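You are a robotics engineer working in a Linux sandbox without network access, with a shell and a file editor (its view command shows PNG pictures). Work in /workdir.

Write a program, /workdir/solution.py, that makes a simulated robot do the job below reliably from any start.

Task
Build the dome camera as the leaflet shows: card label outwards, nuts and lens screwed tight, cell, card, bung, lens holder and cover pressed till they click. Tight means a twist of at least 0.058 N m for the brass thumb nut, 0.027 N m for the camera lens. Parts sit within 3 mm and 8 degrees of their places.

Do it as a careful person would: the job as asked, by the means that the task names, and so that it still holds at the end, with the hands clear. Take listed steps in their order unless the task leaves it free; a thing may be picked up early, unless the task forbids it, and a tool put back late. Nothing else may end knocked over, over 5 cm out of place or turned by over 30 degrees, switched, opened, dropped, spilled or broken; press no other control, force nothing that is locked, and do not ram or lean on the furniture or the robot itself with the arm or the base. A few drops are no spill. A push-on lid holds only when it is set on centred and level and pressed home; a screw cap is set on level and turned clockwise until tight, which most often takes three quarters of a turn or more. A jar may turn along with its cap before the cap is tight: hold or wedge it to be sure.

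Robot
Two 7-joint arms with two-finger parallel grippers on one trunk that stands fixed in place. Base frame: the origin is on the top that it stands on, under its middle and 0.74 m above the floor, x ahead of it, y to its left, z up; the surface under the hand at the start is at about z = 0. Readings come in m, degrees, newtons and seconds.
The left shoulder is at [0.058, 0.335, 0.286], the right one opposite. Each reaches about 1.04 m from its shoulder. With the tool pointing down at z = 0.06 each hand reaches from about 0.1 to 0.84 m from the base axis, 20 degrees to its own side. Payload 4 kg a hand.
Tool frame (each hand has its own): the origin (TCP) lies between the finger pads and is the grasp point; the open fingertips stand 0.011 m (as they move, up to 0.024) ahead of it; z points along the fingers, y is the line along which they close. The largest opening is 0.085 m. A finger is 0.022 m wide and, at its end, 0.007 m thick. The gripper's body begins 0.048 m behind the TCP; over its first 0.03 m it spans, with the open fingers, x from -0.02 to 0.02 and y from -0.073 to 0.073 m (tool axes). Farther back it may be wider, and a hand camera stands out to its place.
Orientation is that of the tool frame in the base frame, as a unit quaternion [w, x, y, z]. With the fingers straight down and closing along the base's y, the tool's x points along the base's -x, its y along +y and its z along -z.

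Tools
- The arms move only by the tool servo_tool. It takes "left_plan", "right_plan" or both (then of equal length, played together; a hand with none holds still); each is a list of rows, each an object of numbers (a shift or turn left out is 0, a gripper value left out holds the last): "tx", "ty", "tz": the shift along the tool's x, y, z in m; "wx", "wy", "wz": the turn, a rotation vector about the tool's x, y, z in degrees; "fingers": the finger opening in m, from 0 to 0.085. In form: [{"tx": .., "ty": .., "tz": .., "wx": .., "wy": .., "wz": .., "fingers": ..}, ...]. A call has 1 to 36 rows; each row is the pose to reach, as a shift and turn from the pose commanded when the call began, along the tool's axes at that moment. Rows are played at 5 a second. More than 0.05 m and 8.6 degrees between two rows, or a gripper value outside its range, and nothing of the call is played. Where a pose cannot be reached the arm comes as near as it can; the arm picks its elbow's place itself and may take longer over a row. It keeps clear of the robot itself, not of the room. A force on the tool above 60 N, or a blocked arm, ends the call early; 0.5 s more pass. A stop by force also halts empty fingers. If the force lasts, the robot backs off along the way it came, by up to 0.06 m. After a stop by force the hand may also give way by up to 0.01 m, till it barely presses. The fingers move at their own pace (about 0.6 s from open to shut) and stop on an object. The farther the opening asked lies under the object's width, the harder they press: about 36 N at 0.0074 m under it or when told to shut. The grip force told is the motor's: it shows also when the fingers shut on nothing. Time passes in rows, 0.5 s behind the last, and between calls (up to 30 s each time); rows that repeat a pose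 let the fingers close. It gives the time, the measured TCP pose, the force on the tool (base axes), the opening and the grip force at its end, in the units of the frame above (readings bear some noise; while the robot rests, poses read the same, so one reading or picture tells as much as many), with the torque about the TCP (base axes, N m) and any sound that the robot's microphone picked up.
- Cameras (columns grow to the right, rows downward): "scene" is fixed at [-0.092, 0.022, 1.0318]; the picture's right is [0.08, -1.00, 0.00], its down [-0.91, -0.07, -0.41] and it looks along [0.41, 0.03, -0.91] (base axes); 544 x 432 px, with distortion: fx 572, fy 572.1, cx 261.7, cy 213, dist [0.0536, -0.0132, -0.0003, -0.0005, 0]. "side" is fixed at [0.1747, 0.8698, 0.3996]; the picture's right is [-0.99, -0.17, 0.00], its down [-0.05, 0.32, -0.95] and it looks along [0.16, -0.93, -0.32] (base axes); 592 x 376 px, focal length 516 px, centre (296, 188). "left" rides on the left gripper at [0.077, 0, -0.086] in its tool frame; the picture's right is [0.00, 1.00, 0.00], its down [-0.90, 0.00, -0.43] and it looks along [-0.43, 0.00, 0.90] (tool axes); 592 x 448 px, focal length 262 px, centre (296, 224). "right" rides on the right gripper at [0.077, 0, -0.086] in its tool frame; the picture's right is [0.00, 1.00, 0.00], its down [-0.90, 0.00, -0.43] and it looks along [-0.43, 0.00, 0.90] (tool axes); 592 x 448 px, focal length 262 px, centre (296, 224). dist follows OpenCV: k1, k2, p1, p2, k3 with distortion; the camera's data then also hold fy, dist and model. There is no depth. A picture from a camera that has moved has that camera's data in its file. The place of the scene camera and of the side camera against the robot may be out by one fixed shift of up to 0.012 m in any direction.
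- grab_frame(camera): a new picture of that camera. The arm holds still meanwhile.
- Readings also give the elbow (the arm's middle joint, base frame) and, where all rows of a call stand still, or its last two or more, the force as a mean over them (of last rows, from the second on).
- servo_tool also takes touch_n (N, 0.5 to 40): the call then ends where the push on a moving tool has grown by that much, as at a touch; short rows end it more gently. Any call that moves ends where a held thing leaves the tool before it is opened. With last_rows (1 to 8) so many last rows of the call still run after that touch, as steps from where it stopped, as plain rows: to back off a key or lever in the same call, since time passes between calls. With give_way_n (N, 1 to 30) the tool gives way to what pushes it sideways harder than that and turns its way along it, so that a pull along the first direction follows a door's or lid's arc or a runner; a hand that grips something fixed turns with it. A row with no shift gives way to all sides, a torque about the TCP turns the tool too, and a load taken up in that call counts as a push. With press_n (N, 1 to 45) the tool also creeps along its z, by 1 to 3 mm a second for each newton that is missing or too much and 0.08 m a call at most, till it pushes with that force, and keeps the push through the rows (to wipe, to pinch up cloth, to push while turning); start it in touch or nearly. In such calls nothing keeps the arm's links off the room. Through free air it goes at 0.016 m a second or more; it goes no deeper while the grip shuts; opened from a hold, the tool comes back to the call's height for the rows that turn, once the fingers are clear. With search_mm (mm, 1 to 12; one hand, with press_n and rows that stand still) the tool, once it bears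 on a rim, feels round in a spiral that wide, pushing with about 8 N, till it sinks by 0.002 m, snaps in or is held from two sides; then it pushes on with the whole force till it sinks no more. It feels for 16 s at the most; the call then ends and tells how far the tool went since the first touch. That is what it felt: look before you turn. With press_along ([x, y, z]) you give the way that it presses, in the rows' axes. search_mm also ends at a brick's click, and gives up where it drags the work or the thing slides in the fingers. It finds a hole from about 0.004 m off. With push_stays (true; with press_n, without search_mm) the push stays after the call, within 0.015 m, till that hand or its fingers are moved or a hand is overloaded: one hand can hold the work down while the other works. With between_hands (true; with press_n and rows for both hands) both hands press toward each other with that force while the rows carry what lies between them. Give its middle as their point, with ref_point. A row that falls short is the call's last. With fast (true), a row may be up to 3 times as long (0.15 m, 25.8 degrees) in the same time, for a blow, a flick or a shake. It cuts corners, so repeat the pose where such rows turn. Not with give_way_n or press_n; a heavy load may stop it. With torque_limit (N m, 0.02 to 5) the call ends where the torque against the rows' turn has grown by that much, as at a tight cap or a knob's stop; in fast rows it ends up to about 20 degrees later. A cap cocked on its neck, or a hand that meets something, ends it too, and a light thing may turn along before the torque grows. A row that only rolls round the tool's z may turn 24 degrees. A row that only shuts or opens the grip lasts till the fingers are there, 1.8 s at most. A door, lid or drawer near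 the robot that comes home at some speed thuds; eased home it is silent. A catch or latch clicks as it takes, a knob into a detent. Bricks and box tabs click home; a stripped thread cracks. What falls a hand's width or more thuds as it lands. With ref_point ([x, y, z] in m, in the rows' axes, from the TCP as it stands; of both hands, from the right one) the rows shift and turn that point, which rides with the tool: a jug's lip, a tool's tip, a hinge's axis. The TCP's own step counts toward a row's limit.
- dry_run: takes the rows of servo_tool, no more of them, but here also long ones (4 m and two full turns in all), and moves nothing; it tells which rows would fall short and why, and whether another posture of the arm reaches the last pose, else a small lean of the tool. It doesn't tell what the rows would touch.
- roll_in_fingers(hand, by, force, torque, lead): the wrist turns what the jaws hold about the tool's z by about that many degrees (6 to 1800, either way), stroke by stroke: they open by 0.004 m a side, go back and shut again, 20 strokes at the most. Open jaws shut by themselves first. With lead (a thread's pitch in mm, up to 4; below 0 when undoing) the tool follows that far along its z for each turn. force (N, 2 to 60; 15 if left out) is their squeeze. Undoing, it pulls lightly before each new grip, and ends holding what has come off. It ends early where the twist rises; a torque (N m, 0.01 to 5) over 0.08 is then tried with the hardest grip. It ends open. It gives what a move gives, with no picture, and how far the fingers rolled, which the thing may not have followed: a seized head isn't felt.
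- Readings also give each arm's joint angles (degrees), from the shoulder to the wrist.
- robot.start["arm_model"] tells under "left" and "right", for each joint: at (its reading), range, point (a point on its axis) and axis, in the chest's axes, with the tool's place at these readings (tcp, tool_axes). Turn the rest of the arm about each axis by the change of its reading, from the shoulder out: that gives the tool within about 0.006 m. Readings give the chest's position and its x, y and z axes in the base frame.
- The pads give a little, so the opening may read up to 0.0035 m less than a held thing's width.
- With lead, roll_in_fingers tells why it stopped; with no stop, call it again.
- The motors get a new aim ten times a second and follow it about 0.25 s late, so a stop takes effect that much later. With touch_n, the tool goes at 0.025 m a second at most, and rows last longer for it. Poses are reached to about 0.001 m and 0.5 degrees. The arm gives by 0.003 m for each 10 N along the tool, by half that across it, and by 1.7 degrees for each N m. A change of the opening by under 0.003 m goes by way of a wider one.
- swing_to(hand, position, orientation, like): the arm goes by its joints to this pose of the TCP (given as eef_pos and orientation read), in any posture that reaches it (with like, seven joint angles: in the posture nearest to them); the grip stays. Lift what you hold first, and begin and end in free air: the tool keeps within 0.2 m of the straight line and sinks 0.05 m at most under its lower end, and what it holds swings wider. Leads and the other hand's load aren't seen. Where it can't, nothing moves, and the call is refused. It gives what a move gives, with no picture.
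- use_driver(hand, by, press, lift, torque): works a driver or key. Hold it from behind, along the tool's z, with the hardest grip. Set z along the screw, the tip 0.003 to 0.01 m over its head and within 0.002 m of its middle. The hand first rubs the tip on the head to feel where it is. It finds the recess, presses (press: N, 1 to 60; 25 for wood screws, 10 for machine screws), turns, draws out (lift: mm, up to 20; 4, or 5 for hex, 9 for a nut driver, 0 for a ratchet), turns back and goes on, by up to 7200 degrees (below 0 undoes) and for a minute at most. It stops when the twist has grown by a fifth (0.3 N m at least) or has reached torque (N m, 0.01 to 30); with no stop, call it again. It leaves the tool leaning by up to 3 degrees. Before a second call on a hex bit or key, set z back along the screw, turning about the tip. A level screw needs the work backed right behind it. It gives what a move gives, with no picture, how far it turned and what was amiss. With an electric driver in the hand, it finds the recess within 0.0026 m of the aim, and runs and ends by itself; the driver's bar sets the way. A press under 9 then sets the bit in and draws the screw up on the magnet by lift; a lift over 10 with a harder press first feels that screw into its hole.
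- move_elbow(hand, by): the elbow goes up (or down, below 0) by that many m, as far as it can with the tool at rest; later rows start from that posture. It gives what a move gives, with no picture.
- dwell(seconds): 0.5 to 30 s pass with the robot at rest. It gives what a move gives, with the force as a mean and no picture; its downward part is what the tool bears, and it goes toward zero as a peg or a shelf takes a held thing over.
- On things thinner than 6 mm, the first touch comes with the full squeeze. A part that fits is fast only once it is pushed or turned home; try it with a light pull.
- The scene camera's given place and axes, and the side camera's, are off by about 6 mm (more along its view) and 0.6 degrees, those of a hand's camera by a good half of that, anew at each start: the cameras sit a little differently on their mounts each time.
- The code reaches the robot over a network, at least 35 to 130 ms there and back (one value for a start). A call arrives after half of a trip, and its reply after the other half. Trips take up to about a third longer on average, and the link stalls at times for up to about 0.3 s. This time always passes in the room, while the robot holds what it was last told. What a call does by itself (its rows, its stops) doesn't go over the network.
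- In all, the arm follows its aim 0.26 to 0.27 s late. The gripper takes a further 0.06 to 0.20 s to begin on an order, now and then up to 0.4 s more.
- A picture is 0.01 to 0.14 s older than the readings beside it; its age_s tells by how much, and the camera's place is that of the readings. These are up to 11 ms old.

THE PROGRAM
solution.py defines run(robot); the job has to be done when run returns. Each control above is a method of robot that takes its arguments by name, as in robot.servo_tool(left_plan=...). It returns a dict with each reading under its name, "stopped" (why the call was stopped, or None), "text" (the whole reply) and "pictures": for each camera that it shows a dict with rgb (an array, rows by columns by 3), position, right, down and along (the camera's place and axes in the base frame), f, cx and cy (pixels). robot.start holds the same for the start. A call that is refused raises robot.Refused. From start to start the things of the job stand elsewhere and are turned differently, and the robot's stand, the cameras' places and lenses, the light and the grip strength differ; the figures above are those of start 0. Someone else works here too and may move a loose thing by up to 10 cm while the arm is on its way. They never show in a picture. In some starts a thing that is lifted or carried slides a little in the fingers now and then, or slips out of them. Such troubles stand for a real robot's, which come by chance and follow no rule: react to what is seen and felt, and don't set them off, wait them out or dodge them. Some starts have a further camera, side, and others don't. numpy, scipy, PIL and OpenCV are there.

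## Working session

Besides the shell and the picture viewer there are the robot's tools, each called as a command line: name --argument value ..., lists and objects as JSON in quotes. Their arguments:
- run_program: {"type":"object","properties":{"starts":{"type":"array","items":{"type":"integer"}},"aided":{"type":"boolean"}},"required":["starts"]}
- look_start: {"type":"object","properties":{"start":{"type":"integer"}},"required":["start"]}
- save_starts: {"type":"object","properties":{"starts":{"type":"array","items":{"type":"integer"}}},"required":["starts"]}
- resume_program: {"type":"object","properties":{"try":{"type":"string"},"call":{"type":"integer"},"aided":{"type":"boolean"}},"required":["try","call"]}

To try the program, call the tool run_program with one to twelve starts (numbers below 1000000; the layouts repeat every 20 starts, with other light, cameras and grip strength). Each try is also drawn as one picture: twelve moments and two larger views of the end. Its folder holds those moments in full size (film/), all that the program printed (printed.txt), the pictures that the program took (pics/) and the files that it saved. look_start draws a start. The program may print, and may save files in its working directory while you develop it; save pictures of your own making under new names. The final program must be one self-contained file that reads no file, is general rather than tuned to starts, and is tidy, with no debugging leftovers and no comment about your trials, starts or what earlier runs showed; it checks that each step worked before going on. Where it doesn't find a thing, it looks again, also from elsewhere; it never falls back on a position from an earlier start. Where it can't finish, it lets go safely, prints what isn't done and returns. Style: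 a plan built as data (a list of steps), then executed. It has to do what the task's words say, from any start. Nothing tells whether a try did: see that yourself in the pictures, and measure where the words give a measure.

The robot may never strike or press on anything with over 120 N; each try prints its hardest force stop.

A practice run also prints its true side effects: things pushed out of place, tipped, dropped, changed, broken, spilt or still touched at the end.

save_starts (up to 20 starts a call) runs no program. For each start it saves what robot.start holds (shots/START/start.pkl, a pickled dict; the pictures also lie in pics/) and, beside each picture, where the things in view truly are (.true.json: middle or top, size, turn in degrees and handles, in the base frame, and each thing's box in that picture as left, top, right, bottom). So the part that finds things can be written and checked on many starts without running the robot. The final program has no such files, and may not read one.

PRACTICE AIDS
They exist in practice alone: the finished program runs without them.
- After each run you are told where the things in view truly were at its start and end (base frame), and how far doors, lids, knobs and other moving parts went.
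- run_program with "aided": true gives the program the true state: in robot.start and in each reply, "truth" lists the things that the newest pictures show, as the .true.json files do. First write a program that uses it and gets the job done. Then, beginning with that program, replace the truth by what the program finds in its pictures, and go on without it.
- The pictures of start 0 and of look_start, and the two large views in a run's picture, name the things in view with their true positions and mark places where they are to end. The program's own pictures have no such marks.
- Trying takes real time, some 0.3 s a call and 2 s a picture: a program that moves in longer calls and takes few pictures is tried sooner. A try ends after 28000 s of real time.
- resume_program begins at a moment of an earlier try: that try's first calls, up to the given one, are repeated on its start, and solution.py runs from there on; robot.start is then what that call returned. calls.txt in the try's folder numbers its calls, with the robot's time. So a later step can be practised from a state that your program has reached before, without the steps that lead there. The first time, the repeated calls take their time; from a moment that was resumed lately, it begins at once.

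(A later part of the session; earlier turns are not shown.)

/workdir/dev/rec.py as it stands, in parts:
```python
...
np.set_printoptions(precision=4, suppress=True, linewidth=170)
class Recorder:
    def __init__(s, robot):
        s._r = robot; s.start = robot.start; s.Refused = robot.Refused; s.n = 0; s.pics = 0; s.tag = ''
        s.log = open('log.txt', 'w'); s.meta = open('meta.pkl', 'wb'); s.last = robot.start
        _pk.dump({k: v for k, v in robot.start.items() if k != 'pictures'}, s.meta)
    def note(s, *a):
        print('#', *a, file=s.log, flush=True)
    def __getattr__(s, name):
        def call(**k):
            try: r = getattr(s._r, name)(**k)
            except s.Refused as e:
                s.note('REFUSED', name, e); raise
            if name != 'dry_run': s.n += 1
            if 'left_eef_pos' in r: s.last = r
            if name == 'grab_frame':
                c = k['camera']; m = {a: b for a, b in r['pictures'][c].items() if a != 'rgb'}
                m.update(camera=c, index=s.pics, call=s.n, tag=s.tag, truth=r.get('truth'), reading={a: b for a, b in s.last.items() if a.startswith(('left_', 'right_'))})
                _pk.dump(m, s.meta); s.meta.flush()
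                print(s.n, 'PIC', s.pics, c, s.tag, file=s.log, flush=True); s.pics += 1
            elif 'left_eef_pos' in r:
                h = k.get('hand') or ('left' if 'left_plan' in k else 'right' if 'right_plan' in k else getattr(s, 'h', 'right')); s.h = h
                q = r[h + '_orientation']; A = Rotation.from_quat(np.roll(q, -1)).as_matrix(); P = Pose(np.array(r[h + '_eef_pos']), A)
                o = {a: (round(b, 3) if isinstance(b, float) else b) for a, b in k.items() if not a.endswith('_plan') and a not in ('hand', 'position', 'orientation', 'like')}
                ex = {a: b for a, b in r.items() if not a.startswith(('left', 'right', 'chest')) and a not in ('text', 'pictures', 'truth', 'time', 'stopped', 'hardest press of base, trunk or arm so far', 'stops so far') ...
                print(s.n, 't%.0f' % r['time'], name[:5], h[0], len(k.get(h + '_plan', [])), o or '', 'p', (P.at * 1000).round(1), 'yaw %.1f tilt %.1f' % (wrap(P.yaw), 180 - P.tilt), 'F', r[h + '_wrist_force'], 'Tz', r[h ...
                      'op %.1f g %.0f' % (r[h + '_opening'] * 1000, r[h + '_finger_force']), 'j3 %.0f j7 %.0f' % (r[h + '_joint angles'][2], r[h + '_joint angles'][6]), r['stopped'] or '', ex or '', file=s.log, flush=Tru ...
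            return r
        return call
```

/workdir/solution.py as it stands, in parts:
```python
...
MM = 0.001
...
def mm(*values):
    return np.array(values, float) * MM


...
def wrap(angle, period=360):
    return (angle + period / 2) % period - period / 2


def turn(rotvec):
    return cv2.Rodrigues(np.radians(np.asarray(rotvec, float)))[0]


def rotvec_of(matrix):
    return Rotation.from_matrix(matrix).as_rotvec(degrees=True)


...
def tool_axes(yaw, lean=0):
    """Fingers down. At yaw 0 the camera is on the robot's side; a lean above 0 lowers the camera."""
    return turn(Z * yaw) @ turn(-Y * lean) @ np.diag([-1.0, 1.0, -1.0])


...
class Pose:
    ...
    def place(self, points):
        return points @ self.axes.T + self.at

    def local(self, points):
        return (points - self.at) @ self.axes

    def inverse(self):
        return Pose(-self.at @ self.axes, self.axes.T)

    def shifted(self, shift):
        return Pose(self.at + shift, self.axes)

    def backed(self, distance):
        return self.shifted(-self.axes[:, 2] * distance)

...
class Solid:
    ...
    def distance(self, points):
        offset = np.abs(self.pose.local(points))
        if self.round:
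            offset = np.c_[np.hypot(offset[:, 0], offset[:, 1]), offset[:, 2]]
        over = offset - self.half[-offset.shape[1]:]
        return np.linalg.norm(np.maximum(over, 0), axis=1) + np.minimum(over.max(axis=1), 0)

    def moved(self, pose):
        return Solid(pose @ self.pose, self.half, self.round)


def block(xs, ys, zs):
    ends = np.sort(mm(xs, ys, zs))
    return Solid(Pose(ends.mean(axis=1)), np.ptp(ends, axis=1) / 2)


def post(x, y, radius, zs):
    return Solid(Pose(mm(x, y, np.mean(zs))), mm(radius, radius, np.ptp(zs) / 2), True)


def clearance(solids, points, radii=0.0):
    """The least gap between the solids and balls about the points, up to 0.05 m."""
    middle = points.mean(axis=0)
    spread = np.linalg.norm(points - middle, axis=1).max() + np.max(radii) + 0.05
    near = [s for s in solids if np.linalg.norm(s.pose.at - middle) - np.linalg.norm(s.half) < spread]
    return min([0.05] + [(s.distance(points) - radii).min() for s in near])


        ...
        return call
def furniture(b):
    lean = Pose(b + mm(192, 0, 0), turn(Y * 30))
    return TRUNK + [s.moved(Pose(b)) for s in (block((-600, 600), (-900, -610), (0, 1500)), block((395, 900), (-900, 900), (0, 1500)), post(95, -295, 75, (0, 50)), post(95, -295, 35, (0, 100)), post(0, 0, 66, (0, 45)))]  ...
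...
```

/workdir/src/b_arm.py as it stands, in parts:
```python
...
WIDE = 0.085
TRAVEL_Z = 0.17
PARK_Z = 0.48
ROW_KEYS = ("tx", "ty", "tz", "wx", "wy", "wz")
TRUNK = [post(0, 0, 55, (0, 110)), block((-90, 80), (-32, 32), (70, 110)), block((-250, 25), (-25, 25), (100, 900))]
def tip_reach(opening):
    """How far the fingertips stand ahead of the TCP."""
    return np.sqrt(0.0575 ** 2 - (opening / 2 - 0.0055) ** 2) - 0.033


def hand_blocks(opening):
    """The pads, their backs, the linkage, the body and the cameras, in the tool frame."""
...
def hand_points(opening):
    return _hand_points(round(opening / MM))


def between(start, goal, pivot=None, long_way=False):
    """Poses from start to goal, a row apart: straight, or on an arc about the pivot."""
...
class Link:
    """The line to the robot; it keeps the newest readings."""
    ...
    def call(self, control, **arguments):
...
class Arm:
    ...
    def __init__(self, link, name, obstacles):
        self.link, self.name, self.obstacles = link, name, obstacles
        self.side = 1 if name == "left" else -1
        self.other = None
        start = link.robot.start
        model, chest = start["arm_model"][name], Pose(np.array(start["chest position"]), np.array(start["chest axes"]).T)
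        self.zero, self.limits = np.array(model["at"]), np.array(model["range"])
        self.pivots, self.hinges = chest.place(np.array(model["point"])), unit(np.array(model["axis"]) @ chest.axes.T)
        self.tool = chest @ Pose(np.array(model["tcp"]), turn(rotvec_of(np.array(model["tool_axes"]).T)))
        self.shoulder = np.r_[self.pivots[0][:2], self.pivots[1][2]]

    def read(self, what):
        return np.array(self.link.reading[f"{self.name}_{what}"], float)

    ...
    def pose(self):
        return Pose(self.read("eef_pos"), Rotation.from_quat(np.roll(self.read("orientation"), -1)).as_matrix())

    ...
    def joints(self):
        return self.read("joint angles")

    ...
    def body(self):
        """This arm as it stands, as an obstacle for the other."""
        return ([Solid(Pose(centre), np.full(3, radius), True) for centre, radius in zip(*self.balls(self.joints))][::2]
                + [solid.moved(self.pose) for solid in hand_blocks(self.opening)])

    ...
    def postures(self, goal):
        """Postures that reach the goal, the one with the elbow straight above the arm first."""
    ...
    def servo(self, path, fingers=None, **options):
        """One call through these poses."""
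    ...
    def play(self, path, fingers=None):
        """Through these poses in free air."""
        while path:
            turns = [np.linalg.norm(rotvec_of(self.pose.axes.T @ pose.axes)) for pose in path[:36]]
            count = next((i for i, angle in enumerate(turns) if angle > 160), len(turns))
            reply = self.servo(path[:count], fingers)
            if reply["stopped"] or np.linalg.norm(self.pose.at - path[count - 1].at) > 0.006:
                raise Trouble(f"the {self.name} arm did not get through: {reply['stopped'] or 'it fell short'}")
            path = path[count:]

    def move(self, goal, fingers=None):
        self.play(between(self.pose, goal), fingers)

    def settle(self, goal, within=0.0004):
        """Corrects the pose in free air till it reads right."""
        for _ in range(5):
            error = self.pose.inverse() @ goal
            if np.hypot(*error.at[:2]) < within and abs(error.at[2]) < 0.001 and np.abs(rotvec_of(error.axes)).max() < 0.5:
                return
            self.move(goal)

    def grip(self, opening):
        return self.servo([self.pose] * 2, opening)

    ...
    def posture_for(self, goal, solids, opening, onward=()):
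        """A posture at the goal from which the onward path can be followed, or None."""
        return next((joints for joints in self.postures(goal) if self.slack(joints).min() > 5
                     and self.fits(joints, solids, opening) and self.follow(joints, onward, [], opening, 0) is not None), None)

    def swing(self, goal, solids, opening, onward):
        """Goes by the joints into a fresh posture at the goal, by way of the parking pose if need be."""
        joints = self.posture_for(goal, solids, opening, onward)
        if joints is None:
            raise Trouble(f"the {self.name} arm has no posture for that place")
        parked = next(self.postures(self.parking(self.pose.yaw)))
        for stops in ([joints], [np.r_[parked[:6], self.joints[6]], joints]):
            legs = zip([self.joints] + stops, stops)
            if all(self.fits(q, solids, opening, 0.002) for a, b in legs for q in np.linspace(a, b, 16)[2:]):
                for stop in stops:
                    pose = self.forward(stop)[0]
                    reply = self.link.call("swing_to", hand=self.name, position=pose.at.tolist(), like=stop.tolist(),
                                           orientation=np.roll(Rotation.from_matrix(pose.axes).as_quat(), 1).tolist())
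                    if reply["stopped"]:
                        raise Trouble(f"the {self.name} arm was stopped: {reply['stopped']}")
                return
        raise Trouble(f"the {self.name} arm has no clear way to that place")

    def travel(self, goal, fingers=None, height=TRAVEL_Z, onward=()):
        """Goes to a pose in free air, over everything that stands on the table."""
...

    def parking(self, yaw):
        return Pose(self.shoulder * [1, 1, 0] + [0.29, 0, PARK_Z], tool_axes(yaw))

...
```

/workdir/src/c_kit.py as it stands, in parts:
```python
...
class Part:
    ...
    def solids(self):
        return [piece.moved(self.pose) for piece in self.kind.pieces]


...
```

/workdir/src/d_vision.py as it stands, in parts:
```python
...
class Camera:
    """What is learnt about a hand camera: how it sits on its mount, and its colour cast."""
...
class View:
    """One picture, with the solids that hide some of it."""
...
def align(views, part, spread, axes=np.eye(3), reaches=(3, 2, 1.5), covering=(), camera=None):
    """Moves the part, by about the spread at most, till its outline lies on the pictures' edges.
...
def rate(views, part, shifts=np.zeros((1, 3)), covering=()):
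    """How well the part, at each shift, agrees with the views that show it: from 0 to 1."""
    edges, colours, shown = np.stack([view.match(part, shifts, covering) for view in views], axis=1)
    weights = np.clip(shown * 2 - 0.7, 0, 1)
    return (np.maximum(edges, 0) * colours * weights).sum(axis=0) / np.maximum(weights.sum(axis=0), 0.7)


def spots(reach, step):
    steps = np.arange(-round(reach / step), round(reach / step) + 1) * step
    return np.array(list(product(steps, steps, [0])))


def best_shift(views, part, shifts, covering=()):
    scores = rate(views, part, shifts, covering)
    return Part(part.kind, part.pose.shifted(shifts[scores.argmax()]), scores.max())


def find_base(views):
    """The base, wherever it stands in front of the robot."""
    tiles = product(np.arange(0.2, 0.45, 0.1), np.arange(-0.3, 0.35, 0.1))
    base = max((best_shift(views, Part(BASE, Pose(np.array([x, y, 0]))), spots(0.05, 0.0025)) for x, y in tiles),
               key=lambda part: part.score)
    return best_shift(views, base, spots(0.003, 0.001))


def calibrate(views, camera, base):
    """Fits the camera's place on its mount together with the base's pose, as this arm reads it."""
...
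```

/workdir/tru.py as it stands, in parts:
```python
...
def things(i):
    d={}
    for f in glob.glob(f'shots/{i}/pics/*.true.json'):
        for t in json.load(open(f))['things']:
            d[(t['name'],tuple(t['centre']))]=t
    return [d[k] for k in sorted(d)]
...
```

```bash
cd /workdir && python - <<'E'
s=open('src/b_arm.py').read()
s=s.replace('''        self.other = None
''','''        self.other, self.bias = None, np.zeros(3)
''')
s=s.replace('''        return Pose(self.read("eef_pos"), Rotation''','''        return Pose(self.read("eef_pos") - self.bias, Rotation''')
s=s.replace('''            reply = self.servo(path[:count], fingers)
            if reply["stopped"] or np.linalg.norm(self.pose.at - path[count - 1].at) > 0.006:
''','''            reply = self.servo(path[:count], fingers)
            if not reply["stopped"] and np.linalg.norm(self.pose.at - path[count - 1].at) > 0.004:
                self.rest()
            if reply["stopped"] or np.linalg.norm(self.pose.at - path[count - 1].at) > 0.006:
''')
s=s.replace('''    def grip(self, opening):''','''    def rest(self, seconds=0.5):
        return self.link.call("dwell", seconds=seconds)

    def grip(self, opening):''')
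old=s[s.index('    def parking(self'):]
s=s.replace(old,'''    def parking(self, roll):
        """A pose high up and out to the side, with the wrist rolled by that much."""
        azimuth = self.side * self.splay
        return Pose(self.shoulder * [1, 1, 0] + turn(Z * azimuth) @ [0.28, 0, PARK_Z], tool_axes(azimuth + 180 - self.side * roll))

    def park(self):
        """Goes out of the other arm's way."""
        goal = self.parking(np.clip(self.joints[6], -140, 140))
        if np.linalg.norm(self.pose.at - goal.at) > 0.03:
            self.travel(goal, height=TRAVEL_Z + 0.05)
''')
s=s.replace("self.other, self.bias = None, np.zeros(3)","self.other, self.bias, self.splay = None, np.zeros(3), 0")
s=s.replace("parked = next(self.postures(self.parking(self.pose.yaw)))","parked = next(self.postures(self.parking(0)))").replace("PARK_Z = 0.48","PARK_Z = 0.52")
open('src/b_arm.py','w').write(s)
s=open('dev/rec.py').read()
s=s.replace("r['stopped'] or '', ex or '', file","r['stopped'] or '', ex or '', extra(r['text']), file").replace("def furniture(b)","def furniture0(b)")
s=s.replace("class Recorder:",'''def extra(text):
    keep = [l for l in text.split('\\n') if l.strip() and not l.startswith(('left_', 'right_', 'time', 'chest', 'left joints', 'right joints', 'hardest', 'stops so'))]
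    return ' | '.join(keep)[:400]
class Recorder:''')
open('dev/rec.py','w').write(s)
E
cat > src/e_bench.py <<'E'


# ---------------------------------------------------------------- the work place

MAT = block((-115, 185), (-380, 380), (0, MAT_Z / MM))
TABLE = block((-900, 900), (-900, 900), (-50, 0))
WALLS = [block((-600, 600), (-900, -610), (0, 1500)), block((395, 900), (-900, 900), (0, 1500))]
LEAFLET = block((0, 100), (-225, 235), (0, 310)).moved(Pose(mm(197, 0, 0), turn(Y * 30)))
STANDS = ([post(0, 0, 66, (8, 14)), block((62, 84), (-20, 20), (8, 18)), post(8, -200, 10, (8, 20)), post(-65, 305, 10, (8, 20)),
           post(10, -135, 8, (8, 24)), block((-69, -61), (235, 265), (8, 20))]
          + [block((66, 78), (-10, 10), (8, 16)).moved(Pose(np.zeros(3), turn(Z * yaw))) for yaw in (45, 135, 225, 315)]
          + [block((-5, 35), (y - 20, y + 20), (8, 17)) for y in (165, 265)])
HOMES = {CARD: (-65, 250, 8.3), BLUE_BOARD: (15, 165, 17.3), GREEN_BOARD: (15, 265, 17.3), RING: (10, -135, 17.3)}


class Bench:
    """What is known of the work place. The kit's board, its stands and the room are placed from the base."""

    def __init__(self):
        self.base = None
        self.loose, self.fitted = [], []

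    def about_base(self, solids):
        return [solid.moved(Pose(self.base.pose.at)) for solid in solids] if self.base else []

    def tall(self):
        """What an arm may run into on its way."""
        covers = [solid for part in self.loose + self.fitted if part.kind is COVER for solid in part.solids()]
        return TRUNK + self.about_base(WALLS + [LEAFLET]) + covers

    def built(self):
        return [solid for part in self.fitted for solid in part.solids()]

    def everything(self, but=None):
        """What the fingers may run into."""
        parts = [part for part in [self.base] + self.loose + self.fitted if part is not but]
        return (TRUNK + self.about_base([TABLE, MAT, LEAFLET] + WALLS + STANDS)
                + [solid for part in parts for solid in part.solids()])

    def floor(self, point):
        """The height of the mat or the table there."""
        return MAT_Z if self.about_base([MAT])[0].distance(np.array([[*point[:2], 0.004]]))[0] < 0 else 0.0


class Hand(Arm):
    """An arm with its camera."""

    def __init__(self, link, name, bench):
        super().__init__(link, name, bench.tall)
        self.camera = Camera()

    def aimed(self, point, distance, yaw, lean=0):
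        """The pose that has the point in the middle of the picture."""
        axes = tool_axes(yaw, lean)
        return Pose(point - axes @ (np.array([-0.43, 0, 0.903]) * distance + mm(77, 0, -86)), axes)

    def look(self):
        self.rest()
        picture = self.link.call("grab_frame", camera=self.name)["pictures"][self.name]
        hiding = [solid.moved(self.pose) for solid in hand_blocks(self.opening)[:9]]
        hiding += self.body()[:14] + self.other.body() + TRUNK
        return View(dict(picture, position=picture["position"] - self.bias), self.camera, hiding)
E
cat > build <<'E'
#!/bin/bash
# usage: build [dev files...]
cd /workdir; cat src/*.py "$@" > solution.py; python -m py_compile solution.py && wc -l solution.py
E
chmod +x build
cat > dev/e5.py <<'E'
SHORT={'clock cell':CELL,'drying capsule':CAPSULE,'cable hole bung':BUNG,'memory card':CARD,'blue circuit board':BLUE_BOARD,'board spacer':SPACER,'green sensor board':GREEN_BOARD,'brass thumb nut':NUT,'lens holder':HOLDER,'night lamp ring':RING,'camera lens':LENS,'lens collar':COLLAR,'dome cover':COVER}
import os, sys, json
# kind: width, tips above foot, yaws
GR={CELL:(14,14,None),CAPSULE:(13,12,None),BUNG:(19,11,None),CARD:(2.1,20,(90,-90)),BLUE_BOARD:(56,-3,(90,-90)),GREEN_BOARD:(56,-3,(90,-90)),SPACER:(12,4,None),NUT:(13.5,5,None),HOLDER:(20,5.5,(0,90,180,-90)),RING:(50,-1,None),LENS:(20,10,None),COLLAR:(31,6,None),COVER:(53,50,None)}
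# kind, seat, entry z, how
SEQ=[(CELL,(6,-45.3,13.5),22.4,'press'),(CAPSULE,(6,45.3,13.5),22.4,'set'),(BUNG,(45.2,-22.2,13.4),22.4,'press'),(CARD,(-46.6,0,14),27.7,'press'),(BLUE_BOARD,(0,0,19),43,'set')]+[(SPACER,(x,y,20.6),43,'set') for x,y in STUDS]+[(GREEN_BOARD,(0,0,32.6),43,'set')]+[(NUT,(x,y,34.2),43,'screw') for x,y in STUDS]+[(HOLDER,(0,0,34.2),38.2,'press'),(RING,(0,0,44.2),54.2,'set'),(LENS,(0,0,47.2),54.2,'screw'),(COLLAR,(0,0,48.2),69,'set'),(COVER,(0,0,13),22,'press')]
def grasp(k, pose, yaw):
    w, tips, _ = GR[k]
    return pose @ Pose(Z * (tips * MM + tip_reach(w * MM)), tool_axes(yaw))
def run(robot):
    start = int(os.getcwd().split('start')[-1]); var = start // 20 % 3
    rec = Recorder(robot); link = Link(rec); bench = Bench(); note = rec.note
    H = {h: Hand(link, h, bench) for h in ('left', 'right')}; H['left'].other = H['right']; H['right'].other = H['left']
    def look(a, tag): rec.tag = tag; return a.look()
    sys.path.insert(0, '/workdir'); cwd = os.getcwd(); os.chdir('/workdir'); from tru import things; T = things(start % 20); os.chdir(cwd)
    vs = []
    for a in sorted(H.values(), key=lambda a: -a.pose.at[1] * a.side):
        a.swing(Pose(np.array([0.33, 0.2 * a.side, 0.27]), tool_axes(0)), TRUNK + a.other.body(), WIDE, []); vs.append(look(a, 'first'))
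    base = find_base(vs); bench.base = base; b = base.pose.at
    for a in H.values(): a.splay = np.degrees(np.arcsin(np.clip((b[1] * a.side + 0.40 - 0.335) / 0.28, 0, 0.85)))
    for a in (H['left'], H['right']):
        a.other.park(); vs = []
        for yaw, lean in ((0, 0), (60, 25), (90, -25), (180, 0), (135, 25)):
            try: a.travel(a.aimed(b + Z * 0.02, 0.17, yaw * a.side, lean)); vs.append(look(a, 'calib'))
            except Trouble as e: note('calib', yaw, lean, e)
        B = calibrate(vs, a.camera, base); note('CAL', a.name, B.pose.at * 1e3, B.pose.yaw, B.score, a.camera.offset.at * 1e3, rotvec_of(a.camera.offset.axes))
        if a.name == 'left': bench.base = Part(BASE, Pose(B.pose.at * [1, 1, 0], np.eye(3))); b = bench.base.pose.at
        a.bias = B.pose.at - b
        g = Pose(b + mm(70, 80 * a.side, 38), tool_axes(90 * a.side)); a.travel(g, 0.02); look(a, 'fingers')
        a.servo([g.shifted(-Z * 0.001 * i) for i in range(1, 14)], touch_n=3); a.rest(1); note('TOUCH tips z', (a.pose.at[2] - tip_reach(a.opening)) * 1e3, a.read('wrist_force')); a.move(g.shifted(Z * 0.05), WIDE)
    for t in T:
        if t['name'] in SHORT:
            k = SHORT[t['name']]; z = t['foot_top_z'][0]; z = 0.0083 if 0.007 < z < .01 else z
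            bench.loose.append(Part(k, Pose(np.r_[t['centre'][:2], z], turn(Z * (t['yaw'] if k is HOLDER else 0)))))
    if not any(p.kind is COVER for p in bench.loose): bench.loose.append(Part(COVER, Pose(b + mm(100, -295, 8))))
    for k, seat, entry, how in SEQ:
        note('=====', k.name); w, tips, yaws = GR[k]; w *= MM; op = min(WIDE, w + (0.012 if k is not CARD else 0.02)); seat = Pose(b + mm(*seat)); best = None
        for p in [p for p in bench.loose if p.kind is k]:
            for a in H.values():
                sol = bench.everything(p) + [post(*a.other.shoulder[:2] / MM, 50, (0, 700))]
                for yaw in yaws or range(-180, 180, 15):
                    g = grasp(k, p.pose, yaw); c = clearance([s for s in sol if s.half[0] < .8 and s.half[1] != .38], g.place(hand_points(op)))
                    if c < 0.002 or a.posture_for(g.backed(0.08), bench.tall(), op, between(g.backed(0.08), g)) is None: continue
                    s = min(c, 0.008) * 1e3 - abs(wrap(g.yaw - 90 * a.side)) / 60 - np.linalg.norm(g.at - a.shoulder) * 5
                    if best is None or s > best[0]: best = s, p, a, yaw
        if best is None: note('NO GRASP'); continue
        _, p, a, yaw = best; a.other.park()
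        g = grasp(k, p.pose, yaw); a.travel(g.backed(0.07), op, onward=between(g.backed(0.07), g)); v = look(a, 'close ' + k.name)
        for t in link.reading.get('truth') or []:
            if SHORT.get(t['name']) is k and np.linalg.norm(np.array(t['centre']) - p.middle) < 0.11 and k.count == 1: note('truth', t['centre'], t['yaw'])
        q = p
        if k not in (CARD, COVER):
            q = best_shift([v], p, spots(.004, .0005)); q = align([v], q, (2, 2, 0, 0, 0, 0 if k.round else 3)); note('seen', q.pose.at * 1e3, q.pose.yaw, 'moved', (q.pose.at - p.pose.at) * 1e3, rate([v], q))
        g = grasp(k, q.pose, yaw); a.move(g.backed(k.height - tips * MM + 0.006)); a.settle(g.backed(k.height - tips * MM + 0.006))
        r = a.servo(between(a.pose, g), touch_n=5); a.settle(g); v = look(a, 'around ' + k.name)
        if k not in (CARD, COVER):
            q2 = align([v], q, (2, 2, 0, 0, 0, 0 if k.round else 3)); note('again', (q2.pose.at - q.pose.at) * 1e3, rate([v], q2))
        a.grip(max(0, w - 0.007)); held = a.pose.inverse() @ q.pose; held.at[1] = 0; bench.loose.remove(p)
        if k is HOLDER or not k.round: held.axes = tool_axes(yaw).T
        a.servo(between(a.pose, a.pose.backed(0.025)), touch_n=15)
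        sol = bench.everything(); best = None
        for yw in yaws or range(-180, 180, 15):
            g = grasp(k, seat, yw); c = clearance([s for s in sol if s.half[0] < .8 and s.half[1] != .38], g.place(hand_points(w + 0.003)))
            if yaws and k is not HOLDER and yw != yaw: continue
            if a.posture_for(g.backed(0.08), bench.tall(), op, between(g.backed(0.08), g)) is None: continue
            s = min(c, 0.006) * 1e3 - abs(wrap(yw - 90 * a.side)) / 90
            if best is None or s > best[0]: best = s, yw, c
        note('seat yaw', best); axes = tool_axes(best[1]); lift = entry * MM - seat.at[2] + 0.005
        def tool(z): return Pose(seat.at + Z * z - axes @ held.at, axes)
        a.travel(tool(lift + 0.015), onward=between(tool(lift), tool(0))); v = look(a, 'held ' + k.name)
        if k is not COVER:
            h0 = Part(k, a.pose @ held); h1 = align([v], h0, (2, 0.3, 0, 0, 0, 0), a.pose.axes); h2 = align([v], h0, (2, 0.3, 2, 0, 3, 0), a.pose.axes)
            B = align([v], bench.base, (1, 1, 0, 0, 0, 0.5), covering=bench.built() + h0.solids())
            note('held', held.at * 1e3, 'fit x', a.pose.local(h1.pose.at) * 1e3, 'fit xz', a.pose.local(h2.pose.at) * 1e3, h2.pose.tilt, rate([v], h2), 'base', (B.pose.at - b) * 1e3, B.pose.yaw)
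        a.move(tool(lift)); a.settle(tool(lift), 0.0003)
        def foot(): return ((a.pose @ held).at - b) * 1e3
        r = a.servo(between(a.pose, tool(-0.003)), touch_n=3); a.rest(); note('first touch foot', foot())
        if foot()[2] > seat.at[2] * 1e3 + 3 and how != 'screw' and var != 2:
            a.servo([a.pose] * 5, press_n=8, search_mm=3); note('searched foot', foot())
        if how == 'screw':
            a.servo([a.pose] * 5, press_n=3); note('pressed foot', foot())
            for i in range(5):
                r = link.call('roll_in_fingers', hand=a.name, by=720, force=(20, 30, 15)[var], torque=(0.075 if k is NUT else 0.04), lead=(1.0, 0.7, 2.0)[var]); note('rolled foot', foot())
                if 'twist' in r['text'] or 'tight' in r['text']: break
        else:
            for f in ((6, 12, 18, 25, 35) if how == 'press' else (4,)):
                r = a.servo([a.pose] * 8, press_n=f); note('press', f, 'foot', foot())
                if 'click' in r['text']: break
            look(a, 'seated ' + k.name)
        a.grip(w + 0.003); a.move(a.pose.backed(0.06)); v = look(a, 'placed ' + k.name)
        for t in rec.truth:
            if SHORT.get(t['name']) is k and np.linalg.norm((np.array(t['centre']) - seat.at)[:2]) < 0.02: note('TRUTH', (np.array(t['centre']) - b) * 1e3, t['yaw'], t['tilt'], t['foot_top_z'])
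        bench.fitted.append(Part(k, seat))
    a.park()
E
sed -i "s/                c = k\['camera'\]; m =/                s.truth = r.get('truth') or []; c = k['camera']; m =/" dev/rec.py && ./build dev/rec.py dev/e5.py
```

```text
921 solution.py
```

run_program --starts '[5,25,42]' --aided true

```text
start 5: the program crashed; ended at 115 s after 69 calls; force stops 0; side effects: none; picture: runs/007_start5/film.png
truly, at the start (base frame, m): drying capsule middle [0.155, -0.028, 0.012], turned 64.0 degrees; blue circuit board middle [0.335, 0.195, 0.023], turned -90.0 degrees; green sensor board middle [0.335, 0.295, 0.02], turned -90.0 degrees; board spacer middle [0.367, 0.352, 0.014], turned 168.0 degrees; board spacer middle [0.289, 0.39, 0.015], turned -22.0 degrees; board spacer middle [0.481, 0.255, 0.014], turned -47.0 degrees; night lamp ring middle [0.33, -0.105, 0.02], turned -90.0 degrees; lens collar middle [0.458, -0.081, 0.017], turned 13.0 degrees; clock cell middle [0.464, 0.137, 0.021], turned 177.0 degrees; memory card middle [0.255, 0.28, 0.024], turned -90.0 degrees; cable hole bung middle [0.225, 0.01, 0.018], turned 134.0 degrees; brass thumb nut middle [0.484, 0.09, 0.013], turned -38.0 degrees; brass thumb nut middle [0.427, 0.011, 0.013], turned 54.0 degrees; brass thumb nut middle [0.46, -0.165, 0.013], turned -174.0 degrees; lens holder middle [0.12, -0.043, 0.01], turned 91.0 degrees; camera lens middle [0.245, -0.31, 0.019], turned 137.0 degrees
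truly, at the end (base frame, m): drying capsule middle [0.155, -0.028, 0.012], turned 64.0 degrees; blue circuit board middle [0.335, 0.195, 0.023], turned -90.0 degrees; green sensor board middle [0.335, 0.295, 0.02], turned -90.0 degrees; board spacer middle [0.367, 0.352, 0.014], turned 168.0 degrees; board spacer middle [0.289, 0.39, 0.015], turned -22.0 degrees; board spacer middle [0.481, 0.255, 0.014], turned -47.0 degrees; night lamp ring middle [0.33, -0.105, 0.02], turned -90.0 degrees; lens collar middle [0.458, -0.081, 0.017], turned 13.0 degrees; clock cell middle [0.463, 0.137, 0.021], turned 172.0 degrees; memory card middle [0.255, 0.28, 0.024], turned -90.0 degrees; cable hole bung middle [0.225, 0.01, 0.018], turned 134.0 degrees; brass thumb nut middle [0.484, 0.09, 0.013], turned -38.0 degrees; brass thumb nut middle [0.427, 0.011, 0.013], turned 54.0 degrees; brass thumb nut middle [0.46, -0.165, 0.013], turned -174.0 degrees; lens holder middle [0.12, -0.043, 0.01], turned 91.0 degrees; camera lens middle [0.245, -0.31, 0.019], turned 137.0 degrees
Traceback (most recent call last):
  File "solution.py", line 897, in run
    a.travel(tool(lift + 0.015), onward=between(tool(lift), tool(0))); v = look(a, 'held ' + k.name)
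    ~~~~~~~~^^^^^^^^^^^^^^^^^^^^^^^^^^^^^^^^^^^^^^^^^^^^^^^^^^^^^^^^^
  File "solution.py", line 388, in travel
    self.play(path, fingers)
    ~~~~~~~~~^^^^^^^^^^^^^^^
  File "solution.py", line 317, in play
    raise Trouble(f"the {self.name} arm did not get through: {reply['stopped'] or 'it fell short'}")
<run_path>.Trouble: the left arm did not get through: stopped in row 1 (left hand): the held thing left the tool; the commanded pose is now the measured one

start 25: the program crashed; ended at 144 s after 93 calls; force stops 0; side effects: none; picture: runs/007_start25/film.png
truly, at the start (base frame, m): drying capsule middle [0.155, -0.028, 0.012], turned 64.0 degrees; blue circuit board middle [0.335, 0.195, 0.023], turned -90.0 degrees; green sensor board middle [0.335, 0.295, 0.02], turned -90.0 degrees; board spacer middle [0.367, 0.352, 0.014], turned 168.0 degrees; board spacer middle [0.289, 0.39, 0.015], turned -22.0 degrees; board spacer middle [0.481, 0.255, 0.014], turned -47.0 degrees; night lamp ring middle [0.33, -0.105, 0.02], turned -90.0 degrees; lens collar middle [0.458, -0.081, 0.017], turned 13.0 degrees; clock cell middle [0.464, 0.137, 0.021], turned 177.0 degrees; memory card middle [0.255, 0.28, 0.024], turned -90.0 degrees; cable hole bung middle [0.225, 0.01, 0.018], turned 134.0 degrees; brass thumb nut middle [0.484, 0.09, 0.013], turned -38.0 degrees; brass thumb nut middle [0.427, 0.011, 0.013], turned 54.0 degrees; brass thumb nut middle [0.46, -0.165, 0.013], turned -174.0 degrees; lens holder middle [0.12, -0.043, 0.01], turned 91.0 degrees; camera lens middle [0.245, -0.31, 0.019], turned 137.0 degrees
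truly, at the end (base frame, m): drying capsule middle [0.155, -0.028, 0.012], turned 64.0 degrees; blue circuit board middle [0.335, 0.195, 0.023], turned -90.0 degrees; green sensor board middle [0.335, 0.295, 0.02], turned -90.0 degrees; board spacer middle [0.367, 0.352, 0.015], turned 168.0 degrees; board spacer middle [0.289, 0.39, 0.015], turned -22.0 degrees; board spacer middle [0.481, 0.255, 0.014], turned -47.0 degrees; night lamp ring middle [0.33, -0.105, 0.02], turned -90.0 degrees; lens collar middle [0.458, -0.081, 0.017], turned 13.0 degrees; clock cell middle [0.326, -0.015, 0.027], turned 177.0 degrees; memory card middle [0.255, 0.28, 0.024], turned -90.0 degrees; cable hole bung middle [0.225, 0.01, 0.018], turned 134.0 degrees; brass thumb nut middle [0.484, 0.09, 0.013], turned -38.0 degrees; brass thumb nut middle [0.427, 0.011, 0.013], turned 54.0 degrees; brass thumb nut middle [0.46, -0.165, 0.013], turned -174.0 degrees; lens holder middle [0.12, -0.043, 0.01], turned 91.0 degrees; camera lens middle [0.245, -0.31, 0.019], turned 137.0 degrees
Traceback (most recent call last):
  File "solution.py", line 917, in run
    a.grip(w + 0.003); a.move(a.pose.backed(0.06)); v = look(a, 'placed ' + k.name)
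                       ~~~~~~^^^^^^^^^^^^^^^^^^^^^
  File "solution.py", line 321, in move
    self.play(between(self.pose, goal), fingers)
    ~~~~~~~~~^^^^^^^^^^^^^^^^^^^^^^^^^^^^^^^^^^^
  File "solution.py", line 317, in play
    raise Trouble(f"the {self.name} arm did not get through: {reply['stopped'] or 'it fell short'}")
<run_path>.Trouble: the left arm did not get through: it fell short

start 42: the program crashed; ended at 148 s after 85 calls; force stops 0; side effects: none; picture: runs/007_start42/film.png
truly, at the start (base frame, m): drying capsule middle [0.488, 0.257, 0.02], turned -112.0 degrees; blue circuit board middle [0.335, 0.145, 0.023], turned -90.0 degrees; green sensor board middle [0.335, 0.245, 0.02], turned -90.0 degrees; board spacer middle [0.258, 0.335, 0.014], turned 1.0 degrees; board spacer middle [0.178, 0.178, 0.006], turned -93.0 degrees; board spacer middle [0.467, 0.132, 0.014], turned 36.0 degrees; night lamp ring middle [0.33, -0.155, 0.02], turned -90.0 degrees; lens collar middle [0.445, 0.012, 0.017], turned -24.0 degrees; clock cell middle [0.145, 0.211, 0.013], turned -2.0 degrees; memory card middle [0.255, 0.23, 0.024], turned -90.0 degrees; cable hole bung middle [0.426, 0.28, 0.018], turned 20.0 degrees; brass thumb nut middle [0.464, -0.127, 0.013], turned -65.0 degrees; brass thumb nut middle [0.154, 0.07, 0.005], turned 166.0 degrees; brass thumb nut middle [0.139, -0.196, 0.005], turned -70.0 degrees; lens holder middle [0.234, -0.438, 0.01], turned 137.0 degrees; camera lens middle [0.207, -0.004, 0.019], turned -162.0 degrees
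truly, at the end (base frame, m): drying capsule middle [0.488, 0.257, 0.02], turned -112.0 degrees; blue circuit board middle [0.335, 0.145, 0.023], turned -90.0 degrees; green sensor board middle [0.335, 0.245, 0.02], turned -90.0 degrees; board spacer middle [0.258, 0.335, 0.014], turned 1.0 degrees; board spacer middle [0.178, 0.178, 0.006], turned -93.0 degrees; board spacer middle [0.467, 0.132, 0.014], turned 36.0 degrees; night lamp ring middle [0.33, -0.155, 0.02], turned -90.0 degrees; lens collar middle [0.445, 0.012, 0.017], turned -24.0 degrees; clock cell middle [0.325, -0.065, 0.027], turned 13.0 degrees; memory card middle [0.255, 0.23, 0.024], turned -90.0 degrees; cable hole bung middle [0.426, 0.28, 0.018], turned 20.0 degrees; brass thumb nut middle [0.464, -0.127, 0.013], turned -65.0 degrees; brass thumb nut middle [0.154, 0.07, 0.005], turned 166.0 degrees; brass thumb nut middle [0.139, -0.196, 0.005], turned -70.0 degrees; lens holder middle [0.234, -0.438, 0.01], turned 137.0 degrees; camera lens middle [0.207, -0.004, 0.019], turned -162.0 degrees
Traceback (most recent call last):
  File "solution.py", line 917, in run
    a.grip(w + 0.003); a.move(a.pose.backed(0.06)); v = look(a, 'placed ' + k.name)
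                       ~~~~~~^^^^^^^^^^^^^^^^^^^^^
  File "solution.py", line 321, in move
    self.play(between(self.pose, goal), fingers)
    ~~~~~~~~~^^^^^^^^^^^^^^^^^^^^^^^^^^^^^^^^^^^
  File "solution.py", line 317, in play
    raise Trouble(f"the {self.name} arm did not get through: {reply['stopped'] or 'it fell short'}")
<run_path>.Trouble: the right arm did not get through: it fell short
```

```bash
cd /workdir; cat > lg <<'E'
#!/bin/bash
# lg run from-pattern [n]
sed -E 's/ j3 -?[0-9]+ j7 -?[0-9]+//; s/ +/ /g; s/np.float64//g; s/; the commanded pose is now the measured one//' /workdir/runs/$1/log.txt | awk -v p="$2" '$0~p{f=1} f' | head -${3:-60} | cut -c1-${4:-260}
E
chmod +x lg; grep -h "^# CAL\|TOUCH" runs/007*/log.txt | cut -c1-200; ./lg 007_start5 =====; ./lg 007_start25 "held cell"; ./lg 007_start42 "held cell"
```

```text
# CAL left [319.8243  29.6874   2.6034] 0.18235035623222018 0.5831140271157043 [-0.5797 -0.1777 -3.9439] [0.2314 0.0689 0.0171]
# TOUCH tips z 5.589024187625566 [0.7 0.1 1.1]
# CAL right [320.0362  28.3663  -0.5789] -0.18321141109991856 0.5552423182755073 [ -1.9408  -0.1014 -10.7316] [ 0.1545 -0.178  -0.136 ]
# TOUCH tips z 8.539942605398462 [0.1 0.2 0.4]
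# CAL left [319.7338 -19.5798   1.9753] 0.16993095290375493 0.5881176116011676 [ 1.2536 -3.2803  3.9159] [0.1258 0.0036 0.1115]
# TOUCH tips z 6.12123339646967 [ 0.1 -0.2  1.6]
# CAL right [319.3182 -18.6376  -0.4379] -0.003120721901751722 0.5579993971541873 [ 0.3015  0.5807 -5.5682] [-0.0725 -0.1165  0.1697]
# TOUCH tips z 8.526187597250678 [0.3 0.  1.9]
# CAL left [319.584   30.3772   2.2195] 0.030279499712833058 0.5851373551731619 [-1.3005 -0.9203  2.1324] [-0.2771 -0.3171  0.0943]
# TOUCH tips z 5.864844775779466 [-0.1  0.6  0.7]
# CAL right [318.7447  30.9696  -0.0905] 0.07055533137651082 0.5859196466373915 [ 1.0568  1.8695 -3.5102] [-0.0885 -0.0552 -0.026 ]
# TOUCH tips z 8.162962118130396 [-1.4  0.3  0.2]
# ===== cell
51 t96 servo r 16 p [ 338. -365.1 522. ] yaw -120.3 tilt 0.3 F [-0.4, -0.3, 0.1] Tz 0.0 op 85.1 g 0 
52 t99 servo l 14 p [466.6 135.7 119.8] yaw 90.2 tilt 0.2 F [-0.2, -0.4, 0.5] Tz -0.01 op 26.5 g 0 
53 t100 dwell l 0 {'seconds': 0.5} p [466.4 135.7 120.6] yaw 90.2 tilt 0.2 F [-0.2, -0.2, -0.2] Tz -0.01 op 26.5 g 0 
54 PIC 14 left close cell
# truth [0.464, 0.137, 0.021] 177.0
# seen [463.7964 136.5661 8.3 ] 0.0 moved [-0.2036 -0.4339 0. ] [0.6744]
55 t102 servo l 2 p [461.1 136.8 65.2] yaw 89.8 tilt 0.3 F [-0.4, 0.6, 0.4] Tz 0.01 op 26.5 g 0 
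56 t102 servo l 1 p [464.2 136.8 66.6] yaw 89.8 tilt 0.2 F [-0.2, -0.6, -1.2] Tz -0.01 op 26.5 g 0 
57 t103 servo l 1 p [464.2 136.7 66.5] yaw 90.3 tilt 0.3 F [-0.1, 0.4, 0.2] Tz -0.02 op 26.5 g 0 
58 t104 servo l 1 p [464. 136.7 66.4] yaw 89.7 tilt 0.2 F [-0.5, -0.4, 0.6] Tz -0.02 op 26.5 g 0 
59 t105 servo l 1 {'touch_n': 5} p [463.8 137.5 47.7] yaw 90.3 tilt 0.3 F [-0.7, 0.3, 0.3] Tz 0.01 op 26.5 g 0 
60 t106 servo l 1 p [463.6 135.9 49.8] yaw 89.7 tilt 0.3 F [0.3, 0.7, 0.0] Tz 0.03 op 26.5 g 0 
61 t107 servo l 1 p [463.9 137.1 49. ] yaw 90.3 tilt 0.2 F [-0.1, -1.1, 0.1] Tz -0.01 op 26.5 g 0 
62 t108 servo l 1 p [463.7 135.8 49. ] yaw 89.7 tilt 0.3 F [0.0, -0.8, -0.2] Tz 0.0 op 26.5 g 0 
63 t108 servo l 1 p [464. 137.1 48.9] yaw 90.3 tilt 0.2 F [0.4, 0.0, -0.8] Tz -0.02 op 26.5 g 0 
64 t109 servo l 1 p [464. 137.1 48.8] yaw 89.7 tilt 0.2 F [0.3, 0.4, -1.2] Tz 0.02 op 26.5 g 0 
65 t110 dwell l 0 {'seconds': 0.5} p [464. 137.1 48.9] yaw 89.7 tilt 0.2 F [-0.1, 0.0, -0.4] Tz 0.0 op 26.5 g 0 
66 PIC 15 left around cell
# again [-0.2571 0.1384 0. ] [0.666]
67 t112 servo l 2 p [464. 137.1 48.9] yaw 89.7 tilt 0.2 F [0.2, -0.4, 0.0] Tz 0.01 op 14.4 g 15 
68 t114 servo l 1 {'touch_n': 15} p [463.3 137.1 74.4] yaw 89.7 tilt 0.2 F [0.7, -0.2, 0.1] Tz -0.01 op 6.8 g 0 
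# seat yaw ((5.158745653791628), 90, (0.005158745653791628))
69 t115 servo l 11 p [464.8 136.4 75.8] yaw 89.7 tilt 0.5 F [1.6, -1.2, 3.3] Tz -0.03 op 6.8 g 0 stopped in row 1 (left hand): the held thing left the tool {'stopped in row 1 (left hand)': 'the held thing left the tool; the commanded pose is now the measured o
74 PIC 16 left held cell
# held [-0.2535 0. 38.6958] fit x [-0.2808 0.1293 38.6958] fit xz [-0.7738 0.1304 38.7269] 1.3749900459148725 [0.5076] base [-0.1021 0.3541 0. ] 0.09329873782375842
75 t120 servo l 1 p [325.8 -16.4 68.7] yaw 90.4 tilt 0.4 F [-0.3, 0.0, 0.1] Tz 0.0 op 14.6 g 28 
76 t120 servo l 1 p [325.5 -16.5 68.7] yaw 89.8 tilt 0.2 F [0.9, -0.1, -0.4] Tz 0.02 op 14.6 g 28 
77 t121 servo l 1 p [325.7 -15. 68.4] yaw 89.8 tilt 0.2 F [0.8, 0.0, -0.3] Tz -0.01 op 14.6 g 28 
78 t122 servo l 1 p [325.6 -16.1 69.8] yaw 89.8 tilt 0.2 F [0.9, -0.1, -0.7] Tz 0.02 op 14.6 g 28 
79 t122 servo l 1 p [326.5 -16.2 68.4] yaw 90.3 tilt 0.5 F [0.0, 0.1, 0.1] Tz -0.01 op 14.6 g 28 
80 t123 servo l 1 p [325.3 -16. 68.4] yaw 89.8 tilt 0.6 F [-0.6, 0.8, -0.7] Tz 0.04 op 14.6 g 28 
81 t124 servo l 1 {'touch_n': 3} p [325.4 -15.6 60.5] yaw 89.8 tilt 0.3 F [0.3, 1.6, -2.7] Tz 0.03 op 14.6 g 25 stopped in row 1 (left hand): the force on the tool changed by as much as was asked; the commanded pose now lies on the row's line, as far along as 
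82 t126 dwell l 0 {'seconds': 0.5} p [325.5 -15.8 61. ] yaw 89.8 tilt 0.2 F [0.1, -0.1, -2.1] Tz 0.0 op 14.6 g 26 
# first touch foot [ 5.5668 -45.3432 19.7004]
83 t128 servo l 5 {'press_n': 8, 'search_mm': 3} p [326. -15.9 55.2] yaw 89.8 tilt 0.4 F [0.9, 0.6, 1.1] Tz 0.03 op 14.6 g 25 stopped in row 5 (left hand): it sank and bears again, or is held from two sides {'the left tool went since the first touch': [-0.0001
# searched foot [ 6.1213 -45.6075 13.9 ]
84 t130 servo l 8 {'press_n': 6} p [326. -16. 55.] yaw 89.8 tilt 0.4 F [-0.6, 1.2, 7.4] Tz 0.05 op 14.6 g 25 
# press 6 foot [ 6.1213 -45.7075 13.7 ]
85 t132 servo l 8 {'press_n': 12} p [326.2 -16.2 54.8] yaw 89.8 tilt 0.3 F [-1.9, 2.5, 11.0] Tz 0.04 op 14.6 g 25 
# press 12 foot [ 6.3761 -45.8528 13.5 ]
86 t134 servo l 8 {'press_n': 18} p [326.1 -17. 48.6] yaw 89.8 tilt 0.6 F [-2.4, 1.6, 14.8] Tz 0.04 op 14.6 g 25 
# press 18 foot [ 6.3306 -46.8171 7.3002]
87 t137 servo l 8 {'press_n': 25} p [326.2 -17.2 48.2] yaw 89.8 tilt 0.6 F [-3.0, 3.8, 24.0] Tz 0.04 op 14.6 g 25 
# press 25 foot [ 6.4306 -47.0171 6.9002]
88 t139 servo l 8 {'press_n': 35} p [326.3 -17.4 48.1] yaw 89.8 tilt 0.4 F [-5.2, 6.8, 35.8] Tz 0.08 op 14.6 g 25 
# press 35 foot [ 6.5308 -47.1076 6.8 ]
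89 t140 dwell l 0 {'seconds': 0.5} p [326.4 -17.4 48.1] yaw 89.8 tilt 0.4 F [-5.6, 6.4, 34.9] Tz 0.06 op 14.6 g 25 
90 PIC 17 left seated cell
91 t142 servo l 2 p [326.2 -17. 48.6] yaw 90.0 tilt 0.4 F [0.7, -0.1, 0.0] Tz 0.0 op 17.0 g 0 
92 t143 servo l 2 p [325.8 -15.9 92. ] yaw 90.0 tilt 0.5 F [-0.2, 0.0, 0.9] Tz 0.02 op 17.0 g 0 
93 t144 dwell l 0 {'seconds': 0.5} p [325.4 -15.9 91. ] yaw 90.0 tilt 0.4 F [-0.1, 0.2, 0.1] Tz 0.02 op 17.0 g 0 
67 PIC 16 right held cell
# held [ 0.014 0. 38.6371] fit x [-0.3936 -0.6104 38.6371] fit xz [-0.7515 -0.5995 38.7799] 1.0634223767880127 [0.377] base [-0.0772 0.2888 0. ] 0.027011492001662418
68 t126 servo r 1 p [325.7 -64.4 64.8] yaw -90.0 tilt 0.2 F [0.4, -0.6, 0.1] Tz 0.01 op 14.0 g 26 
69 t127 servo r 1 p [324.7 -64.1 65.9] yaw -89.5 tilt 0.4 F [0.3, -0.3, 0.9] Tz 0.01 op 14.0 g 25 
70 t128 servo r 1 p [325.7 -64.6 65.8] yaw -90.0 tilt 0.5 F [0.2, 0.5, -0.3] Tz -0.03 op 14.0 g 26 
71 t128 servo r 1 p [324.8 -63.4 65.6] yaw -90.0 tilt 0.4 F [0.5, 0.1, 0.4] Tz 0.03 op 14.0 g 26 
72 t129 servo r 1 p [325.7 -64.3 65.8] yaw -90.0 tilt 0.5 F [0.5, -0.2, 0.3] Tz -0.03 op 14.0 g 25 
73 t130 servo r 1 p [324.6 -64.1 65.7] yaw -90.0 tilt 0.4 F [-0.4, 0.5, 0.8] Tz 0.0 op 14.0 g 26 
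74 t131 servo r 1 {'touch_n': 3} p [325.2 -63.2 61.1] yaw -90.0 tilt 0.4 F [0.3, 0.4, 0.3] Tz 0.0 op 14.0 g 26 stopped in row 1 (right hand): the force on the tool changed by as much as was asked; the commanded pose now lies on the row's line, as far along as 
75 t132 dwell r 0 {'seconds': 0.5} p [325.2 -63.2 61.1] yaw -90.0 tilt 0.4 F [0.0, -0.7, -0.4] Tz 0.02 op 14.0 g 25 
# first touch foot [ 6.1004 -44.6577 22.9015]
76 t134 servo r 8 {'press_n': 6} p [325.2 -63.1 57.1] yaw -90.0 tilt 0.4 F [0.1, -1.1, 5.3] Tz -0.01 op 14.0 g 26 
# press 6 foot [ 6.1004 -44.5577 18.9015]
77 t136 servo r 8 {'press_n': 12} p [325.4 -63.2 51.7] yaw -90.0 tilt 0.4 F [-2.4, -1.7, 12.5] Tz 0.0 op 14.0 g 26 {'heard': 'snap'} heard: snap
# press 12 foot [ 6.3004 -44.6577 13.5015]
78 t138 servo r 8 {'press_n': 18} p [325.6 -63.2 49.6] yaw -89.9 tilt 0.3 F [-2.6, -0.6, 16.9] Tz 0.0 op 14.0 g 26 
# press 18 foot [ 6.4457 -44.6029 11.4011]
79 t141 servo r 8 {'press_n': 25} p [325.6 -62.8 48.3] yaw -89.9 tilt 0.3 F [-3.7, -3.8, 26.3] Tz 0.0 op 14.0 g 26 
# press 25 foot [ 6.4457 -44.2029 10.1011]
80 t143 servo r 8 {'press_n': 35} p [325.7 -62.7 48.2] yaw -89.9 tilt 0.3 F [-3.5, -4.7, 32.7] Tz -0.01 op 14.0 g 26 
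# press 35 foot [ 6.5457 -44.1029 10.0011]
81 t144 dwell r 0 {'seconds': 0.5} p [325.7 -62.6 48.2] yaw -90.0 tilt 0.3 F [-3.7, -4.2, 32.8] Tz 0.01 op 14.0 g 25 
82 PIC 17 right seated cell
83 t146 servo r 2 p [325.4 -62.7 48.7] yaw -90.0 tilt 0.4 F [-0.3, 0.3, 0.2] Tz 0.02 op 17.2 g 0 
84 t147 servo r 2 p [325.2 -63.4 93.9] yaw -90.0 tilt 0.4 F [0.8, -0.6, 0.5] Tz -0.03 op 17.2 g 0 
85 t148 dwell r 0 {'seconds': 0.5} p [325.3 -63.6 93.2] yaw -90.0 tilt 0.2 F [-0.2, -0.1, -0.2] Tz 0.03 op 17.2 g 0 
```

```bash
cd /workdir && tail -14 runs/007_start25/calls.txt | tr '\n' ';'; grep -A3 "around cell" runs/007_start{25,42}/log.txt | grep "t1[01]" | cut -c1-170; grep "^83 " runs/007_start25/log.txt | cut -c200-900
cat > dev/e6.py <<'E'
def run(robot):
    rec = Recorder(robot); link = Link(rec); bench = Bench(); note = rec.note
    a = Hand(link, 'left', bench)
    def rows(L, **k):
        r = link.call('servo_tool', left_plan=L, **k); return r
    r = rows([dict(fingers=0.017)] * 2); note(r['text'])
    r = rows([dict(tz=-0.03), dict(tz=-0.06)]); note(r['text']); a.rest()
    r = rows([dict(tz=-0.03)]); a.rest()
    log = []
    for key, step, n in (('tx', .0002, 12), ('tx', -.0002, 12), ('ty', .0002, 12), ('ty', -.0002, 12)):
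        out = []
        for i in range(n): rows([{key: step}]); out.append(a.pose.at * 1e3)
        note('STEP', key, step, (np.array(out) - out[0]).round(1).T.tolist())
    for key in ('tx', 'ty'):
        out = []
        for i in range(10):
            rows([dict(tz=-0.012, **{key: 0.0})]); rows([dict(tz=0.004, **{key: 0.0002/3}), dict(tz=0.008, **{key: 0.0004/3}), dict(tz=0.012, **{key: 0.0002})]); out.append(a.pose.at * 1e3)
        note('UPDOWN', key, (np.array(out) - out[0]).round(1).T.tolist())
    out = []
    for i in range(10):
        rows([dict(tz=-0.004, tx=0.003, ty=0.003, wz=2), dict(tx=0.0002)]); out.append(a.pose.at * 1e3)
    note('LOOP', (np.array(out) - out[0]).round(1).T.tolist())
    out = []
    for i in range(6):
        rows([dict(tx=0.003)] * 6); out.append(a.pose.at * 1e3); a.rest(2); out.append(a.pose.at * 1e3)
    note('HOLD', (np.array(out) - out[0]).round(1).T.tolist())
E
./build dev/rec.py dev/e6.py
```

```text
80 123.3 s servo_tool;81 124.5 s servo_tool;82 125.6 s dwell;83 127.9 s servo_tool;84 130.0 s servo_tool;85 132.2 s servo_tool;86 134.4 s servo_tool;87 136.6 s servo_tool;88 138.7 s servo_tool;89 139.8 s dwell;90 139.8 s grab_frame;91 141.7 s servo_tool;92 142.7 s servo_tool;93 143.8 s dwell;runs/007_start25/log.txt-70 t113 servo l 2  p [463.9 136.2  49.6] yaw 89.7 tilt 0.3 F [0.5, -0.1, 1.2] Tz 0.0 op 14.6 g 28 j3 -10 j7 56   
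runs/007_start25/log.txt-71 t114 servo l 1 {'touch_n': 15} p [463.6 136.1  74.6] yaw 89.7 tilt 0.3 F [-1.2, 0.1, 0.3] Tz -0.01 op 14.6 g 28 j3 -10 j7 56   
runs/007_start42/log.txt-63 t118 servo r 2  p [145.7 212.7  38.2] yaw -105.0 tilt 0.2 F [-0.7, 0.0, -0.4] Tz -0.01 op 14.0 g 26 j3 -1 j7 -7   
is held from two sides; the commanded pose is now the measured one {'the left tool went since the first touch': [-0.0001, 0.0001, -0.0038], 'heard': 'snap', 'stopped in row 5 (left hand)': 'it sank and bears again, or is held from two sides; the commanded pose is now the measured one'} the left tool went since the first touch: [-0.0001, 0.0001, -0.0038] | heard: snap | stopped in row 5 (left hand): it sank and bears again, or is held from two sides; the commanded pose is now the measured one
853 solution.py
```

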